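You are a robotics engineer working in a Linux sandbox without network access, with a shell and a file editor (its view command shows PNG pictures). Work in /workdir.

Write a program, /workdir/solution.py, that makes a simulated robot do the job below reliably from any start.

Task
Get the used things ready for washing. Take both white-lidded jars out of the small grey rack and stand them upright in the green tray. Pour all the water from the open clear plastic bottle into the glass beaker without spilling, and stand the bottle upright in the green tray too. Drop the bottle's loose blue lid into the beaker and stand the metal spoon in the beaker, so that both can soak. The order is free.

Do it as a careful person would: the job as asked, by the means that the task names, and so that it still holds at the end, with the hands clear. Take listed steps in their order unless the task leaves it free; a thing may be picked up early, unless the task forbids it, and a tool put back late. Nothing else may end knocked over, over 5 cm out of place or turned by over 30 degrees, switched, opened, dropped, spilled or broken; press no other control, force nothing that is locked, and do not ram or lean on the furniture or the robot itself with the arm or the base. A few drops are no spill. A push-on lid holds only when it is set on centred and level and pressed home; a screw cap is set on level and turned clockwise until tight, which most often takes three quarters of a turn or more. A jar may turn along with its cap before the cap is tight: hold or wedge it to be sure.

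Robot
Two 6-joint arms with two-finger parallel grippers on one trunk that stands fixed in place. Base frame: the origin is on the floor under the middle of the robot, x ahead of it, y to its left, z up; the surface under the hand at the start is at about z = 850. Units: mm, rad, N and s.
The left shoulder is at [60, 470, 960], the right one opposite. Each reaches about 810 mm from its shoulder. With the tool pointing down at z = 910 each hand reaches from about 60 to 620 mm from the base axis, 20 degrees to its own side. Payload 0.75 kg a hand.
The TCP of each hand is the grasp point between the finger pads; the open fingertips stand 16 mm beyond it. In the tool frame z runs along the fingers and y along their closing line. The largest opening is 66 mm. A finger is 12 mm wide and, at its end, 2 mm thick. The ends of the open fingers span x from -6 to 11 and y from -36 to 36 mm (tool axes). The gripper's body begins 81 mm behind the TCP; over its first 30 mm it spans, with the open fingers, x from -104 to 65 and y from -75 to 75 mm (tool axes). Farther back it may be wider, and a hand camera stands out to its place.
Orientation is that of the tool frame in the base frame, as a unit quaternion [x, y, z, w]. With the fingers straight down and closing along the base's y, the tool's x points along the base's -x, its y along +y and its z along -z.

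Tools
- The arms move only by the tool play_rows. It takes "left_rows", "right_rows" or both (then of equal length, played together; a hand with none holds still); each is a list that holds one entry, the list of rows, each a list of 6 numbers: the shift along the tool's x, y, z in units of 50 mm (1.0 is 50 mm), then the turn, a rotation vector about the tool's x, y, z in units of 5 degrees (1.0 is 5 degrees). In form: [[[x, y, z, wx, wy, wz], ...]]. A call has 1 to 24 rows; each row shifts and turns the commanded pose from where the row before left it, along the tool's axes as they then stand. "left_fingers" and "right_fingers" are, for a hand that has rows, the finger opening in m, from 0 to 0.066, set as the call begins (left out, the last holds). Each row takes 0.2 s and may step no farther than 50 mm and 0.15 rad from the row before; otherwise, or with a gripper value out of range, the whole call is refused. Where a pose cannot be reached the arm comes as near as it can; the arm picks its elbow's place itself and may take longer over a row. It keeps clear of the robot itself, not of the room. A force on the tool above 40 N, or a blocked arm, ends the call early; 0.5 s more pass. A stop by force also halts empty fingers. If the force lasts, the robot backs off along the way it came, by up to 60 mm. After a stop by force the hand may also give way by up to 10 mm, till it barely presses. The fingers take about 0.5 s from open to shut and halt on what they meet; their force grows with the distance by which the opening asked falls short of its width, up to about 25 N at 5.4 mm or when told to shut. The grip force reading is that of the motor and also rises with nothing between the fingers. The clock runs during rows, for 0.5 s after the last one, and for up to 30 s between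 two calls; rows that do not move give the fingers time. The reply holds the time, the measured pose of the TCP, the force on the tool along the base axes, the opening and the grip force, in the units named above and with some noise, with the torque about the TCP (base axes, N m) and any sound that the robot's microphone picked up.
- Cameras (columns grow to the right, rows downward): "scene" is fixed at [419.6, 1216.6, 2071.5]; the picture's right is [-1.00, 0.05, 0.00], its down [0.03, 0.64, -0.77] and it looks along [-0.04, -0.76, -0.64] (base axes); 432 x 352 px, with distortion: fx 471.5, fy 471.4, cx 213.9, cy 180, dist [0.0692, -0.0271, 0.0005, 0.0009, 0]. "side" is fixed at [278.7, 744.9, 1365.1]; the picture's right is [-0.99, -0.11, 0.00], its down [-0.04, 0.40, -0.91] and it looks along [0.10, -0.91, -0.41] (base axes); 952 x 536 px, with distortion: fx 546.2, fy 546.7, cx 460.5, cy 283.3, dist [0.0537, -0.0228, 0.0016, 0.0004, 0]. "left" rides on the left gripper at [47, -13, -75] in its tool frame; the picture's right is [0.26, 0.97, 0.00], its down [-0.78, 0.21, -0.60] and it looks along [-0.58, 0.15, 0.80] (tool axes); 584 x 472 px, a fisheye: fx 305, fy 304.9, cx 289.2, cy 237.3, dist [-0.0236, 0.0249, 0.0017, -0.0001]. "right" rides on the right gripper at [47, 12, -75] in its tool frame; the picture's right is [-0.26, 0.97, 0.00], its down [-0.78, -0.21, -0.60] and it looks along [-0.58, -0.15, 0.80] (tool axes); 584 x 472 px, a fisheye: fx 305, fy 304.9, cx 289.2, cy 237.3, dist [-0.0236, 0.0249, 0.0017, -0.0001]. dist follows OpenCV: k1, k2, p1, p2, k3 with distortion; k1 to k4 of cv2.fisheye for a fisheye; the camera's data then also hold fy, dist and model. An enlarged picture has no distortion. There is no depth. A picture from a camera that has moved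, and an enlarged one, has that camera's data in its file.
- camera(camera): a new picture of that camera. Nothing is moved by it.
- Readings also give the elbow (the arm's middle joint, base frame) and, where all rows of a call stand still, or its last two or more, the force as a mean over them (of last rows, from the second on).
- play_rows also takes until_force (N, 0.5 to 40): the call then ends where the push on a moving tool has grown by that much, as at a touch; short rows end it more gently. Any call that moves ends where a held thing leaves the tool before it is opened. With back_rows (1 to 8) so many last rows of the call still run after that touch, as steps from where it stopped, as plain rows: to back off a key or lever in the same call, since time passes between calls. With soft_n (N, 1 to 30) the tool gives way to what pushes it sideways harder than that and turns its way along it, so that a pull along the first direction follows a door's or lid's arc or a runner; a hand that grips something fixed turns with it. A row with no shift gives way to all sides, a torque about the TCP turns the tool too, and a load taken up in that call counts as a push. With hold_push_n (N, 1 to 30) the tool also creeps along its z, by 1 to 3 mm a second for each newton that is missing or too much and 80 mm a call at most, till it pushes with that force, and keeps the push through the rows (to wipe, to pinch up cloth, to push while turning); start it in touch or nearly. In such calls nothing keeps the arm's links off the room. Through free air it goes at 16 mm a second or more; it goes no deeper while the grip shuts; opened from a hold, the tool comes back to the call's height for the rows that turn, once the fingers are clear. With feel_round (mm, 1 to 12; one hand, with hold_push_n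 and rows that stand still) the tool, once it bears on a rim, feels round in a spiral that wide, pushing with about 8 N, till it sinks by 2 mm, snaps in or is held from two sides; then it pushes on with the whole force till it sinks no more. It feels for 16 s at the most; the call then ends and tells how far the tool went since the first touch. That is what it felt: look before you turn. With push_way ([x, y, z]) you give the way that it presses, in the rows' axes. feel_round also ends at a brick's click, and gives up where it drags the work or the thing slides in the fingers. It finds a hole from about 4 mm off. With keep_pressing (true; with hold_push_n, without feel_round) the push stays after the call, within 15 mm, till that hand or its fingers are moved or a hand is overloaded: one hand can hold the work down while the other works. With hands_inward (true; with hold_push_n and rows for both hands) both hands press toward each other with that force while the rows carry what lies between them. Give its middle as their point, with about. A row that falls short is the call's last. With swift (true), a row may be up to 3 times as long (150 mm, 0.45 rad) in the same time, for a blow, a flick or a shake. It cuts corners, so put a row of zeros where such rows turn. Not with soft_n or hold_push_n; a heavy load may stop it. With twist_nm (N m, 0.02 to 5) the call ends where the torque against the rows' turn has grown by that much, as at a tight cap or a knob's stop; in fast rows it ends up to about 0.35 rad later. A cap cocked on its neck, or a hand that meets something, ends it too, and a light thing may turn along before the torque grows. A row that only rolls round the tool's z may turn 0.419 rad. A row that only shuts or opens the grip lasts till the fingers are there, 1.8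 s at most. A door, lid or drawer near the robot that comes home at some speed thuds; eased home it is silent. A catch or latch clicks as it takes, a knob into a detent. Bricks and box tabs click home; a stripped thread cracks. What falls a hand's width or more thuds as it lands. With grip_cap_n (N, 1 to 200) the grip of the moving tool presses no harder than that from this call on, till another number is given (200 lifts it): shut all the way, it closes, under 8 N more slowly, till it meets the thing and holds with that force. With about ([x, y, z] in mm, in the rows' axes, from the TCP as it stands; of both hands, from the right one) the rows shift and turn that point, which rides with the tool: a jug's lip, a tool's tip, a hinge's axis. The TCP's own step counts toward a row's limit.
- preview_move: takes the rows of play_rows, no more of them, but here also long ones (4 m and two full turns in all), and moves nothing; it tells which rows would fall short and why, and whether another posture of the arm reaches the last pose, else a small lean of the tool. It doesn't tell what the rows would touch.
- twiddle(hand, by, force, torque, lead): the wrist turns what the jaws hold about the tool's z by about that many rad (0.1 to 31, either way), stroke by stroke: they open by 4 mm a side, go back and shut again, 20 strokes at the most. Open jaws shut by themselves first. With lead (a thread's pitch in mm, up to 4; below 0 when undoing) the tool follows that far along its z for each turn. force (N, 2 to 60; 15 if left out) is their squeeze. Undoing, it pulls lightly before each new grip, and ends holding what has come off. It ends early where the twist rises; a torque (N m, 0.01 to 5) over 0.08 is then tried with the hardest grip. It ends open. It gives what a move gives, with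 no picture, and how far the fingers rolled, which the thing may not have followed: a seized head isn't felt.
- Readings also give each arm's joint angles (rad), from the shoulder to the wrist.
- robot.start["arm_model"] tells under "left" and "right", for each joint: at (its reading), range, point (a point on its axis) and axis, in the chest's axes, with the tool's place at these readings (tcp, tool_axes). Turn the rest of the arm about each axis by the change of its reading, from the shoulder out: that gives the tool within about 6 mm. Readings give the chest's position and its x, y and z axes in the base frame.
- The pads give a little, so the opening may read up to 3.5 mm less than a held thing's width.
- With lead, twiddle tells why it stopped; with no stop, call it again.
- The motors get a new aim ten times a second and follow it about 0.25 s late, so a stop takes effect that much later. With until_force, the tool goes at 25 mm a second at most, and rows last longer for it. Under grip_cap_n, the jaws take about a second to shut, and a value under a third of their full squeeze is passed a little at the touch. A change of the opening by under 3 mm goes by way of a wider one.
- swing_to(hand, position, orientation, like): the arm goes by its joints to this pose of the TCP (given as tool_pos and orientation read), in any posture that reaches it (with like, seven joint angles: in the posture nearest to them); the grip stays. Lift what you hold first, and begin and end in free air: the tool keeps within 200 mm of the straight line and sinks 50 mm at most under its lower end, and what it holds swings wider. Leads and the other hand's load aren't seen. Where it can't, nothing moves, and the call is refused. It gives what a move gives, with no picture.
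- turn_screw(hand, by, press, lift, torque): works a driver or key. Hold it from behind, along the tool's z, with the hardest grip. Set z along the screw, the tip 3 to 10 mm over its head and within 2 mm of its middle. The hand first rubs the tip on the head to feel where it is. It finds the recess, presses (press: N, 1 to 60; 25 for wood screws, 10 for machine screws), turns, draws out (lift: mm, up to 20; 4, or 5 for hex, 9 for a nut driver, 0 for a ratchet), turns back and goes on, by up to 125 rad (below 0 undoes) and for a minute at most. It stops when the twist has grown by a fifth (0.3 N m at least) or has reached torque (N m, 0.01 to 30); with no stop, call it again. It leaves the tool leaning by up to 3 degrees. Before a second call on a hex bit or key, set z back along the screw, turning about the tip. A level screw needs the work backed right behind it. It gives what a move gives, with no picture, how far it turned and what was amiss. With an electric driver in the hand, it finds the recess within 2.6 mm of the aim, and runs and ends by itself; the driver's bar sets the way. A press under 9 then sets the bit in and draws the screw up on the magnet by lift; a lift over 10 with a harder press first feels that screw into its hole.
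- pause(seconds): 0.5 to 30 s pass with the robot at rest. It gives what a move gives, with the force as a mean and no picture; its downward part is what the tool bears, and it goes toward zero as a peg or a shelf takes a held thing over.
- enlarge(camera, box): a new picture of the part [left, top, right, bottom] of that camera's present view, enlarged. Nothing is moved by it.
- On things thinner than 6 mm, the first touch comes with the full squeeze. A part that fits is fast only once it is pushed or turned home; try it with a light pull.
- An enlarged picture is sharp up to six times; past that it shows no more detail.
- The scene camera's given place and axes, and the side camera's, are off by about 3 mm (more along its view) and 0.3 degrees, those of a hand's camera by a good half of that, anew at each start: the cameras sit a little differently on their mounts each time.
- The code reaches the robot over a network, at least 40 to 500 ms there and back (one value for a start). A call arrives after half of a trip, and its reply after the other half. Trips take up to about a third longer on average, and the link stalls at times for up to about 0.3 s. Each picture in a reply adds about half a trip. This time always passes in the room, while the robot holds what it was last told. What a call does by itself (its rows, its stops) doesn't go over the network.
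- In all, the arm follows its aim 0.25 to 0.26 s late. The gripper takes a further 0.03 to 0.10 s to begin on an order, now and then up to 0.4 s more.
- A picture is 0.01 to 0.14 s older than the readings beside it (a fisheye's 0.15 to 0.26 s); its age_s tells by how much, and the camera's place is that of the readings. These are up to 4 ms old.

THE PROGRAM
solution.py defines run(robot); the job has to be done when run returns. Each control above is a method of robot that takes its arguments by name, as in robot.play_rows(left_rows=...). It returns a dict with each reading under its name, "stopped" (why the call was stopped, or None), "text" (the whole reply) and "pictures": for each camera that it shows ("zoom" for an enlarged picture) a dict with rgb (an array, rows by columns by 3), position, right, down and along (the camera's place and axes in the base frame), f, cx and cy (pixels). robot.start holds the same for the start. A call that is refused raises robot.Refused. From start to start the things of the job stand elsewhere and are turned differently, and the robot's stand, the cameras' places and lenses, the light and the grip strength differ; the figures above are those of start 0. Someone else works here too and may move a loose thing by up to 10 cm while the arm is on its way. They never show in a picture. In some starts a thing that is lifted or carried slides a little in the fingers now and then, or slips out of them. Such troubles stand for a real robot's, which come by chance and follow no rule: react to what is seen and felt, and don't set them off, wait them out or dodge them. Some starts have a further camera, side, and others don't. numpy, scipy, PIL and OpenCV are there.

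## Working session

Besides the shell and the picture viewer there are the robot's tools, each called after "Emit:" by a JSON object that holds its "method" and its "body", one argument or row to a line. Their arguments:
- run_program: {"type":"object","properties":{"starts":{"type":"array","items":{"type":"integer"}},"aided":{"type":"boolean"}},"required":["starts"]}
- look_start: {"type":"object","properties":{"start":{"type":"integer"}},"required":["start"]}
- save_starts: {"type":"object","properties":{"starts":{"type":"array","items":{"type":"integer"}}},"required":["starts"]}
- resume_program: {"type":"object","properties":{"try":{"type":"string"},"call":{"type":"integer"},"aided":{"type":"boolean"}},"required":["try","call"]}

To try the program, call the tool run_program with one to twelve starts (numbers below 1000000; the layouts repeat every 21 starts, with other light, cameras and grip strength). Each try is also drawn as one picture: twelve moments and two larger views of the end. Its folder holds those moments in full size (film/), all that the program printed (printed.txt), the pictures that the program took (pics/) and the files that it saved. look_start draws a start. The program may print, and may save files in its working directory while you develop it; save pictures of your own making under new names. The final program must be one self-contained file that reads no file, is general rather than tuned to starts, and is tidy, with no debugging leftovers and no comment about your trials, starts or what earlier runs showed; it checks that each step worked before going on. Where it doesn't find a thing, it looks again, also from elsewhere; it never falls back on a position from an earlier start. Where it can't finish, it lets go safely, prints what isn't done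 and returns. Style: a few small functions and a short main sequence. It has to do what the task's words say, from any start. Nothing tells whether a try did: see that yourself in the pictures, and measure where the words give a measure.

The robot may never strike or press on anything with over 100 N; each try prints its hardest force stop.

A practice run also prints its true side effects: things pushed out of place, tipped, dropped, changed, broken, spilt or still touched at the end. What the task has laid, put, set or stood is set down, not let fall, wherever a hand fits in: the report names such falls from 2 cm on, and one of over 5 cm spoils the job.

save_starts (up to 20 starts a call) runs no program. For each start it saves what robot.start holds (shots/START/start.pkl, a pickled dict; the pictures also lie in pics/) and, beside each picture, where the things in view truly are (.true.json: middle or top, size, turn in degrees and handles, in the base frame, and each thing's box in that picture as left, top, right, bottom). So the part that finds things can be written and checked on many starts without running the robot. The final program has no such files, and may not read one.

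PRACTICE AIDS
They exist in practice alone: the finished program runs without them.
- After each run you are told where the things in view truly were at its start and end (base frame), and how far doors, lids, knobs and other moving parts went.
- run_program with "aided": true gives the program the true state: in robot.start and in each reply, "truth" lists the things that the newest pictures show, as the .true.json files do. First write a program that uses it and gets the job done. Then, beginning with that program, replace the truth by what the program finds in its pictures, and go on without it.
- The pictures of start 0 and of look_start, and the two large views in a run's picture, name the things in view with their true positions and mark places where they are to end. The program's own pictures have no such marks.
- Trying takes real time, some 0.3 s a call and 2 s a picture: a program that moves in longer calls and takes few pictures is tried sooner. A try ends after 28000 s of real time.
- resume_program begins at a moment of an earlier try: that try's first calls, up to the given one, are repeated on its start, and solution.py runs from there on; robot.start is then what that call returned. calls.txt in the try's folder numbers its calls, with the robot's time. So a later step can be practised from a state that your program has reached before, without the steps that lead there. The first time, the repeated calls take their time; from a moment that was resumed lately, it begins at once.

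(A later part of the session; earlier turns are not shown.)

```bash
cd /workdir/runs; for r in 011_start14 011_start18 011_start8 012_start30 013_start30 015_start82 016_start63 016_start81 016_start96 028_start85; do echo "== $r"; grep -i -n "slip\|left the" $r/printed.txt | head -4 | cut -c1-220; done; cd ..; cat dev/old17/p5_map.py
```

```text
== 011_start14
10:371 Trouble: the bottle slipped out of the fingers
13:428 Trouble: the spoon slipped out of the fingers
== 011_start18
1:302 Trouble: the spoon slipped out of the fingers
2:341 Trouble: the spoon slipped out of the fingers
== 011_start8
1:74 Trouble: the bottle slipped out of the fingers
== 012_start30
1:334 Trouble: the spoon slipped out of the fingers
== 013_start30
2:367 Trouble: the spoon slipped out of the fingers
== 015_start82
1:Trouble: the spoon slipped out of the fingers
2:Trouble: the spoon slipped out of the fingers
== 016_start63
2:Trouble: the spoon slipped out of the fingers
== 016_start81
1:Trouble: the spoon slipped out of the fingers
== 016_start96
1:Trouble: the bottle slipped out of the fingers
== 028_start85
1:76 Trouble: the bottle slipped out of the fingers


# --------------------------------------------------------------------------------------- map

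# The fixed equipment, as boxes from the rack's place: control panel, cell, crucibles, mixer, dispenser.
EQUIPMENT = np.array([[[177, -730, 120], [400, -475, 290]], [[150, -705, 140], [400, -605, 270]],
                      [[310, -2000, 0], [900, 2000, 900]], [[240, -2000, 0], [900, -440, 900]],
                      [[240, 140, 0], [900, 2000, 900]], [[75, -725, 0], [155, -595, 45]],
                      [[-55, -1100, 0], [400, -790, 170]], [[110, 170, 0], [400, 480, 230]]], float)
STAND = np.array([[[-2000, -2000, 0], [2000, 2000, BENCH - 8]], [[-2000, -2000, 0], [190, 2000, BENCH + 45]]])
SHARED = error_modes(1).shape[1]


class Map:
    """Where the things are. Each place at which a thing has stood is a mark for calibrating the arms."""

    def __init__(self, robot):
        self.robot, self.arms = robot, [Arm(robot, "left"), Arm(robot, "right")]
        self.things = [Thing("tray", TRAY), Thing("rack", RACK), Thing("beaker", BEAKER),
                       Thing("lid", LID), Thing("bottle", BOTTLE), Thing("first jar", JAR),
                       Thing("second jar", JAR), Thing("spoon", SPOON)]
        self.tray, self.rack, self.beaker, self.lid, self.bottle, *self.jars, self.spoon = self.things
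        self.boxes, self.view = STAND, None
        self.marks = np.zeros((0, 3))      # the middles of the things, as first given
        self.spreads = np.zeros(0)         # how far off these may be
        self.unknowns = np.zeros(SHARED)   # of the arms' errors, and by how many spreads each mark is off

    def standing(self, *but):
        return [thing for thing in self.things if thing.pose is not None and thing not in but]

    def holder(self, thing):
        return next((arm for arm in self.arms if arm.held is thing), None)

    def gaps(self, points, thickness, *but):
        """For each obstacle, how near the points (... x n x 3) come to it."""
        x, y, z = np.ascontiguousarray(np.moveaxis(points, -1, 0), np.float32)
        boxes = [np.maximum.reduce([abs(v - (a + b) / 2) - (b - a) / 2 for v, a, b in zip((x, y, z), *box.tolist())])
                 for box in self.boxes]
        return (np.stack(boxes + [thing.distance(points) for thing in self.standing(*but)], -2) - thickness).min(-1)

    def put(self, thing, pose, spread):
        thing.pose = shift(origin(pose)) @ turn(Z, bearing(pose[:3, 0]) if thing.kind.headings else 0)
        thing.mark = len(self.marks)
        self.marks = np.vstack([self.marks, origin(pose) + thing.kind.middle])
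        self.spreads = np.r_[self.spreads, spread]
        self.unknowns = np.r_[self.unknowns, 0, 0]
        if thing is self.rack and len(self.boxes) == len(STAND):
            self.boxes = np.vstack([STAND, EQUIPMENT + origin(pose)])

    def places(self, unknowns):
        return self.marks + self.spreads[:, None] * unknowns[SHARED:].reshape(-1, 2) @ [X, Y]

    def grounded(self, thing, pose, view):
        """The pose, moved to stand on what is under it: along the line of sight if that is steep."""
        ray = origin(pose - view.frame) + thing.kind.middle
        holders = [holder for holder in self.standing(thing) if holder in (self.tray, self.rack)]
        rise = BENCH + 4 * any(holder.margin(origin(pose)) > 10 for holder in holders) - pose[2, 3]
        return shift([*ray[:2] * rise * ray[2] / (ray[2] ** 2 + 0.1 * ray @ ray), rise]) @ pose

    def likely(self, thing, poses):
        """How likely the thing is at each pose: not in anything else, and less so where it was not found."""
        feet = origin(poses)[:, None]
        allowed = self.things if thing in (self.tray, self.rack) else [thing]
        gaps = self.gaps(feet + [thing.kind.middle, 125 * Z], min(thing.kind.size[1] - 8, 20), *allowed)[:, len(STAND):]
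        doubts = (length(feet - thing.doubts) < 25).sum(1)
        if thing.kind is JAR and thing.mark is None and self.rack.pose is not None:
            doubts += self.rack.margin(origin(poses)) < 0
        return (gaps > 0).all(1) * 0.75 ** doubts

    def seek(self, thing, view, centre, reach, spread):
        """Search the view widely for the thing, and put it where it is found."""
        guess = shift([*centre[:2], BENCH + 2])
        pose, score = search(view, thing.kind, guess, reach, weigh=partial(self.likely, thing))
        trace('  seek', thing, score, pose, view)
        if score > thing.kind.enough + 0.05:
            self.put(thing, self.grounded(thing, pose, view), spread)
        return score > thing.kind.enough + 0.05

    def survey(self):
        """Look with the scene camera for the things whose places are not known."""
        view = scene_view(self.robot, grid(*WORK_AREA.T, [BENCH, BENCH + 100]), 1.0)
        for thing in self.things:
            if thing.pose is None and not thing.done and not self.holder(thing):
                self.seek(thing, view, WORK_AREA.mean(0), (WORK_AREA[1] - WORK_AREA[0]) / 2, 1.5)

    def glance(self, thing):
        """How far from its place the scene camera sees the thing; NaN if it does not see it near there."""
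        reach = 110 + thing.kind.size[0]
        view = scene_view(self.robot, origin(thing.pose) + grid((-reach, reach), (-reach, reach), (0, 100)), 1.0)
        pose, score = search(view, thing.kind, thing.pose, 110, weigh=partial(self.likely, thing))
        trace('  seek', thing, score, pose, view)
        return length(origin(pose - thing.pose)) if score > thing.kind.enough else np.nan

    def adjust(self):
        """Fit the arms' errors and the marks to all that the hand cameras have seen."""
        tables = [(arm, *map(np.array, zip(*arm.sightings))) for arm in self.arms if arm.sightings]

        def misses(unknowns):
            places, out = self.places(unknowns), [unknowns]
            for arm, q, mark, seen, weight in tables:
                camera = arm.camera_pose(q, arm.modes @ unknowns[:SHARED])
                out.append(((placed(inverse(camera), places[mark, None]) - seen[:, None]) @ weight).ravel())
            return np.concatenate(out)

        self.unknowns = least_squares(misses, self.unknowns, loss="cauchy", f_scale=2, ftol=1e-3, max_nfev=20).x
        for arm in self.arms:
            arm.errors = arm.modes @ self.unknowns[:SHARED]
        for thing in self.standing():
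            place = self.places(self.unknowns)[thing.mark] - thing.kind.middle
            thing.pose = shift(place - origin(thing.pose)) @ thing.pose

    def in_sight(self, view):
        return [thing for thing in self.standing()
                if view.away(thing.pose) < 520 and view.shown(thing.kind, thing.pose) > 0.6]

    def calibrate(self, arm, view):
        """Measure the things that are where they should be; returns their poses in the camera's frame."""
        seen = {}
        for thing in self.in_sight(view):
            away = view.away(thing.pose)
            pose, score = search(view, thing.kind, thing.pose, 4 + 0.015 * away, 0.05 * away, 4 * DEG,
                                 lambda poses: 1 / (1 + (view.aside(poses, thing.pose) / 20) ** 2))
            trace('  see', thing, score, pose, view)
            if score > thing.kind.enough:
                seen[thing] = inverse(view.frame) @ pose
                middle = placed(seen[thing], thing.kind.middle[None])[0]
                along = np.outer(middle, middle) / (middle @ middle)
                weight = ((np.eye(3) - along) / (0.5 + 0.003 * away)
                          + along / (away * (0.004 + 0.0015 * away / thing.kind.size[1])))
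                arm.sightings.append((arm.joints, thing.mark, middle, weight))
        self.adjust()
        view.frame = arm.camera_pose(arm.joints, arm.errors)
        return seen

    def look(self, arm):
        """Look with the arm's camera, improve its calibration, follow what has moved; returns the things seen."""
        view = self.view = arm.picture()
        if not arm.calibrated():
            earlier = list(arm.sightings)
            view.align(self.standing(), 1.5 * DEG, 6)
            view.align(self.standing(), 0.5 * DEG, 3)
            self.calibrate(arm, view)
            arm.sightings = earlier
        seen = self.calibrate(arm, view)
        if not arm.calibrated():
            return list(seen)
        for thing, local in seen.items():
            pose, away = self.grounded(thing, view.frame @ local, view), view.away(thing.pose)
            if away < 300 and length(origin(pose - thing.pose)) > 2 + 0.015 * away:
                self.put(thing, pose, 4)
            elif away < 300 and thing.kind.headings:
                thing.pose = shift(origin(thing.pose)) @ turn(Z, bearing(pose[:3, 0]))
        missing = [thing for thing in self.in_sight(view) if thing not in seen and view.away(thing.pose) < 380]
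        return list(seen) + [thing for thing in missing if self.seek(thing, view, origin(thing.pose), 115, 4)]
```

```bash
cd /workdir; cat dev/old17/p3_things.py; cat dev/old17/p2_view.py
```

```text
# ------------------------------------------------------------------------------------ things

def strokes(*lines):
    """Points every few millimetres on the lines, and points just ahead of them."""
    lines = [np.array(line, float) for line in lines]
    points = np.vstack([(line[1:] + line[:-1]) / 2 for line in lines])
    steps = np.vstack([np.diff(line, axis=0) for line in lines])
    return points, points + 0.3 * steps / length(steps)[:, None]


def ring(radius, height, count, span=360, centre=(0, 0), squash=1.0):
    """A level arc; x points to the camera, so that a half ring is the near one."""
    angles = np.linspace(-span / 2, span / 2, count + 1) * DEG
    radius /= np.cos(span * DEG / count / 2)
    return np.c_[centre[0] + radius * np.cos(angles), centre[1] + squash * radius * np.sin(angles),
                 np.full(count + 1, height)]


def sides(start, end, count):
    """A line and its mirror image."""
    line = np.linspace(start, end, count + 1)
    return line, line * [1, -1, 1]


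def border(long, wide, height, count, corner):
    """The straight parts of a rounded rectangle."""
    return (*sides((corner - long, wide, height), (long - corner, wide, height), count * 3 // 2),
            *(np.linspace((x, corner - wide, height), (x, wide - corner, height), count + 1) for x in (-long, long)))


class Kind:
    """What a thing looks like and how much room it takes. Its origin is the middle of its foot."""

    def __init__(self, size, lines, headings=0, wall=None, skin=None, tint=None, enough=0.4):
        self.size = np.array(size, float)      # half length, half width, height
        self.outline = strokes(*lines)
        self.headings = headings               # through how many degrees it looks different
        self.wall = wall                       # how thick its wall is, if things go into it
        self.skin, self.tint = skin, tint      # points on it, and a test of their colour
        self.enough = enough                   # the match at which it counts as seen
        self.middle = self.outline[0].mean(0) * Z
        angles = np.arange(8) * np.pi / 4
        rim = np.c_[np.cos(angles), np.sin(angles), np.zeros(8)]
        self.hull = np.vstack([rim, rim + Z / 2, rim + Z]) * self.size


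def plain(r, g, b):
    """Points of the usual brightness count for open bench, the others against it."""
    return np.where(np.abs(g / (np.median(g, -1, keepdims=True) + 1) - 1) < 0.2, 1, -0.8)


FLANKS = [ring(16.3, 94, 8), *sides((0, 25.3, 4), (0, 25.3, 68), 12), *sides((-3, 24, 73), (-3, 17, 84), 3)]
BOTTLE = Kind((25.5, 25.5, 94), [*FLANKS, ring(25, 1.5, 12, 170), ring(24, 38, 16)], enough=0.3)
EMPTY_BOTTLE = Kind(BOTTLE.size, [*FLANKS, ring(24.7, 1.5, 20)], enough=0.3)
GLASS = [ring(34.7, 94, 36), ring(33.5, 1, 6, 150), *sides((0, 33.7, 4), (0, 33.7, 88), 9)]
BEAKER, BEAKER_WITH_SPOON = Kind((36, 36, 95), GLASS, wall=3), Kind((50, 50, 150), GLASS)
JAR = Kind((18.3, 18.3, 52), [ring(17.7, 51.5, 24), ring(18, 43, 8, 160), *sides((0, 16.7, 18), (0, 17.2, 50), 4)],
           skin=ring(10, 52, 5), tint=lambda r, g, b: (r > 0.8 * g) & (r > 0.8 * b) & (g > 110))
LID = Kind((19, 19, 11), [ring(18.6, 10.6, 20), ring(19, 0.5, 10, 170)],
           skin=ring(11, 11, 5), tint=lambda r, g, b: (b > 1.3 * r) & (b > 1.15 * g))
STEEL = [ring(23, 8, 26, 320, (47.6, 0), 0.6), *sides((-66, 4.2, 2), (-45, 4, 3.5), 3),
         *sides((-45, 4, 3.5), (20, 1.5, 14), 8)]
SPOON = Kind((70, 15, 14), STEEL, 360, skin=ring(88, 0, 24, 360, (8, 0), 0.38), tint=plain)
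SPOON_CLOSE_UP = Kind(SPOON.size, STEEL, 360, enough=0.33)
TRAY = Kind((105, 70, 25), [*border(104, 69, 24.5, 8, 14), *border(101, 66, 2, 4, 14)], 180, wall=7,
            skin=grid((-80, -40, 0, 40, 80), (-45, 0, 45), [20]), tint=lambda r, g, b: (g > 1.2 * r) & (g > b))
RACK = Kind((66, 43, 13), [*border(66.3, 43, 12.6, 4, 6),
                           *(ring(18, 12.6, 6, 360, centre) for centre in grid((-40, 0, 40), (-19, 19)))], 180,
            skin=grid((-58, -20, 20, 58), (-38, 0, 38), [13]), tint=lambda r, g, b: r + g + b < 500, enough=0.35)
WATER = Kind((33, 33, 0), [ring(32.5, 0, 24)])
HANDLE = Kind((3, 3, 35), sides((0, 1.7, -30), (0, 3, 35), 10), enough=0.43)


class Thing:
    """A thing of the job. Its pose is None while it is not known, and while it is held."""

    def __init__(self, name, kind, pose=None, slack=0.0):
        self.name, self.kind, self.pose = name, kind, pose
        self.slack = slack                 # by how much it may be off that pose
        self.mark, self.done = None, False
        self.doubts = np.zeros((0, 3))     # places where it seemed to be, but was not found

    def doubt(self):
        self.doubts, self.pose = np.vstack([self.doubts, origin(self.pose)]), None

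    def moved(self, earlier):
        """How far any part of it is from where it would be in the earlier pose."""
        return length(placed(self.pose, self.kind.hull) - placed(earlier, self.kind.hull)).max()

    def margin(self, points):
        """How far the points lie inside its outline, seen from above."""
        corner = 6 if self.kind.headings else self.kind.size[0]
        flat = np.abs((points - origin(self.pose)) @ self.pose[:3, :2]) - self.kind.size[:2] + corner
        return corner - length(np.maximum(flat, 0)) - np.minimum(flat.max(-1), 0)

    def distance(self, points):
        """How far the points are from it; negative inside."""
        inside = self.margin(points) + self.slack
        side = np.maximum(-inside, inside - self.kind.wall) if self.kind.wall else -inside
        above = points[..., 2] - self.pose[2, 3] - self.kind.size[2]
        return np.hypot(np.maximum(side, 0), np.maximum(above, 0)) + np.minimum(np.maximum(side, above), 0)


def fit(views, kind, poses_at, spans, step, weigh=None):
    """The best pose and its match in all views, coarse to fine. poses_at makes poses of values within the spans."""
    def rate(values):
        poses = poses_at(values)
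        scores = np.min([view.match(kind, view.facing(kind, poses), max(0.6 * step, 0.5)) for view in views], 0)
        return scores, scores * (weigh(poses) if weigh else 1)

    values = grid(*[np.linspace(-span, span, int(np.ceil(span / step)) * 2 + 1) for span in spans])
    around = grid(*[(-1, 0, 1) if span else [0] for span in spans])
    for keep in (150, 30, 8, 3, 1):
        scores, merits = np.hstack([rate(batch) for batch in np.array_split(values, len(values) // 3000 + 1)])
        order = np.argsort(-merits)[:keep]
        best, step = values[order], step / 2
        values = np.unique((best[:, None] + step * around).reshape(-1, len(spans)).round(4), axis=0)
    return poses_at(best)[0], scores[order[0]]


def search(view, kind, guess, reach, depth=0.0, swivel=np.pi, weigh=None):
    """The pose within reach of the guess where such a thing fits best, and its match.

    It is looked for at the guess's height or, with a depth, that far along the line of sight too.
    """
    sight, axes = origin(guess - view.frame) + kind.middle, np.eye(3)
    if depth:
        axes = attitude(bearing(sight), -np.arcsin(sight[2] / length(sight)))[:3, :3].T * [[1], [1], [3]]
    lever = kind.size[0] / 1.6
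    return fit([view], kind, lambda v: shift(v[:, :3] @ axes) @ guess @ turn(Z, v[:, 3] / lever),
               [*np.broadcast_to(reach, 2), depth / 3, min(swivel, kind.headings * DEG / 2) * lever],
               np.clip(np.max(reach) / 6, 2.0, 5.0 if kind.headings else 3.0), weigh)


# ---------------------------------------------------------------------------------- pictures

def camera_frame(camera):
    frame = shift(camera["position"])
    frame[:3, :3] = np.array([camera["right"], camera["down"], camera["along"]]).T
    return frame


def to_pixels(camera, points):
    """Where points, given in the camera's own frame, lie in its picture."""
    flat, depth = points[..., :2], points[..., 2]
    radius = np.hypot(flat[..., 0], flat[..., 1]) + 1e-6
    fisheye = camera.get("model") == "fisheye"
    spread = np.arctan2(radius, depth) if fisheye else radius / np.maximum(depth, 1e-3)
    if "dist" in camera:
        k = camera["dist"]
        spread = spread * np.polyval([*(k[3::-1] if fisheye else k[1::-1]), 1], spread * spread)
    return flat * (camera["f"] * spread / radius)[..., None] + [camera["cx"], camera["cy"]]


def sample(image, pixels):
    """The image's values at the pixels (m x n x 2), zero outside."""
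    return cv2.remap(image, np.clip(pixels, -9, 9999).astype(np.float32), None, cv2.INTER_LINEAR)


def layers(rgb):
    """Colour, thin edges (cosine and sine of twice their direction) and a layer of ones."""
    smooth = np.log(cv2.GaussianBlur(rgb.astype(np.float32), (0, 0), 1.0) + 40)
    slope = cv2.Sobel(smooth, -1, 1, 0) + 1j * cv2.Sobel(smooth, -1, 0, 1)
    doubled = (slope ** 2).sum(2)
    energy = np.abs(doubled) + 1e-9
    across = np.sqrt(doubled / energy)
    across, here = np.dstack([across.real, across.imag]), np.dstack(np.indices(energy.shape)[::-1])
    crest = (energy >= sample(energy, here + across)) & (energy > sample(energy, here - across))
    grain = np.percentile(energy[(smooth.mean(2) >= np.median(smooth.mean(2))) & (rgb.min(2) < 250)], 40)
    edges = crest * doubled / (energy + max(12 * grain, 0.004))
    return np.dstack([rgb, edges.real, edges.imag, np.ones(energy.shape)]).astype(np.float32)


class View:
    """A picture, the pose of its camera, and the edges in it."""

    def __init__(self, camera, stack):
        self.camera, self.frame = camera, camera_frame(camera)
        self.colour, self.edges, self.clear = (np.ascontiguousarray(part) for part in np.dsplit(stack, [3, 5]))

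    def pixels(self, points):
        return to_pixels(self.camera, placed(inverse(self.frame), points))

    def away(self, pose):
        return length(origin(pose - self.frame))

    def aside(self, poses, pose):
        """How far the poses are from the line of sight to the pose."""
        return length(np.cross(origin(poses - pose), origin(pose - self.frame))) / self.away(pose)

    def hide(self, points):
        """Leave out the part of the picture that a body with these corners covers."""
        cv2.fillConvexPoly(self.clear, cv2.convexHull(self.pixels(points).clip(-2000, 2000).astype(np.int32)), 0)

    def facing(self, kind, poses):
        """The poses, but round things turn their x to the camera."""
        if kind.headings:
            return poses
        return poses @ turn(Z, bearing((origin(self.frame - poses)[..., None, :] @ poses[..., :3, :3])[..., 0, :]))

    def shown(self, kind, poses):
        """Which share of a thing is in the clear part of the picture, at each pose."""
        return sample(self.clear, self.pixels(placed(poses, kind.hull)).reshape(-1, len(kind.hull), 2)).mean(1)

    def align(self, things, step, count):
        """Turn the camera so that the things fit best, all together."""
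        spins = turn(grid(*[np.arange(-count, count + 1) * step] * 3))
        back = self.frame @ inverse(self.frame @ spins)
        scores = sum(self.match(thing.kind, back @ self.facing(thing.kind, thing.pose),
                                0.7 * step * self.away(thing.pose)) for thing in things)
        self.frame = self.frame @ spins[np.argmax(scores)]

    def match(self, kind, poses, blur):
        """How well the outline of such a thing fits the edges at each pose, from 0 to 1."""
        sigma = max(blur * self.camera["f"] / self.away(poses).mean(), 0.9)
        edges = cv2.GaussianBlur(self.edges, (0, 0), sigma) * (2.5 * sigma)
        poses = inverse(self.frame) @ poses
        pixels, ahead = (to_pixels(self.camera, placed(poses, points)) for points in kind.outline)
        along, clear = (ahead - pixels) @ [1, 1j], sample(self.clear, pixels)
        agreement = -(sample(edges, pixels) @ [1, 1j] * along.conj() / (along + 1e-9)).real
        scores = (np.clip(agreement, -0.5, 1) * clear).mean(1) / np.maximum(clear.mean(1), 0.75)
        if kind.tint:
            pixels = to_pixels(self.camera, placed(poses, kind.skin))
            clear = sample(self.clear, pixels)
            tinted = (kind.tint(*np.moveaxis(sample(self.colour, pixels), -1, 0)) * clear).sum(1)
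            scores *= np.clip(tinted / (0.6 * clear.sum(1) + 0.5), 0, 1)
        return scores


def scene_view(robot, points, detail):
    """The part of the scene camera's view that holds the points, put together from enlargements."""
    camera = robot.start["pictures"]["scene"]
    size = np.array(camera["rgb"].shape[1::-1])
    zoom = np.clip(length(points.mean(0) - camera["position"]) / camera["f"] / detail, 1, 6)
    pixels = to_pixels(camera, placed(inverse(camera_frame(camera)), points))
    tile = np.round(size / zoom)
    low = np.clip(pixels.min(0) - 4, 0, size - tile)
    high = np.clip(pixels.max(0) + 4 - tile, low, size - tile)
    counts = np.ceil((high - low) / (0.92 * tile)).astype(int) + 1
    corners = grid(*[np.linspace(*span) for span in zip(low, high, counts)]).round()
    parts = [robot.enlarge(camera="scene", box=[int(v) for v in (*corner, *(corner + tile))])["pictures"]["zoom"]
             for corner in corners]
    scales = np.array([parts[0]["f"] / part["f"] for part in parts])
    centres = np.array([[part["cx"], part["cy"]] for part in parts]) * scales[:, None]
    places = centres.max(0) - centres
    width, height = (places.max(0) + size).astype(int)
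    stack = np.zeros((height, width, 6), np.float32)
    for part, scale, (left, top) in zip(parts, scales, places):
        moved = cv2.warpAffine(layers(part["rgb"]), np.array([[scale, 0, left], [0, scale, top]]), (width, height))
        stack = np.where(moved[..., 5:] > 0.99, moved, stack)
    return View(dict(parts[0], cx=centres[:, 0].max(), cy=centres[:, 1].max()), stack)
```

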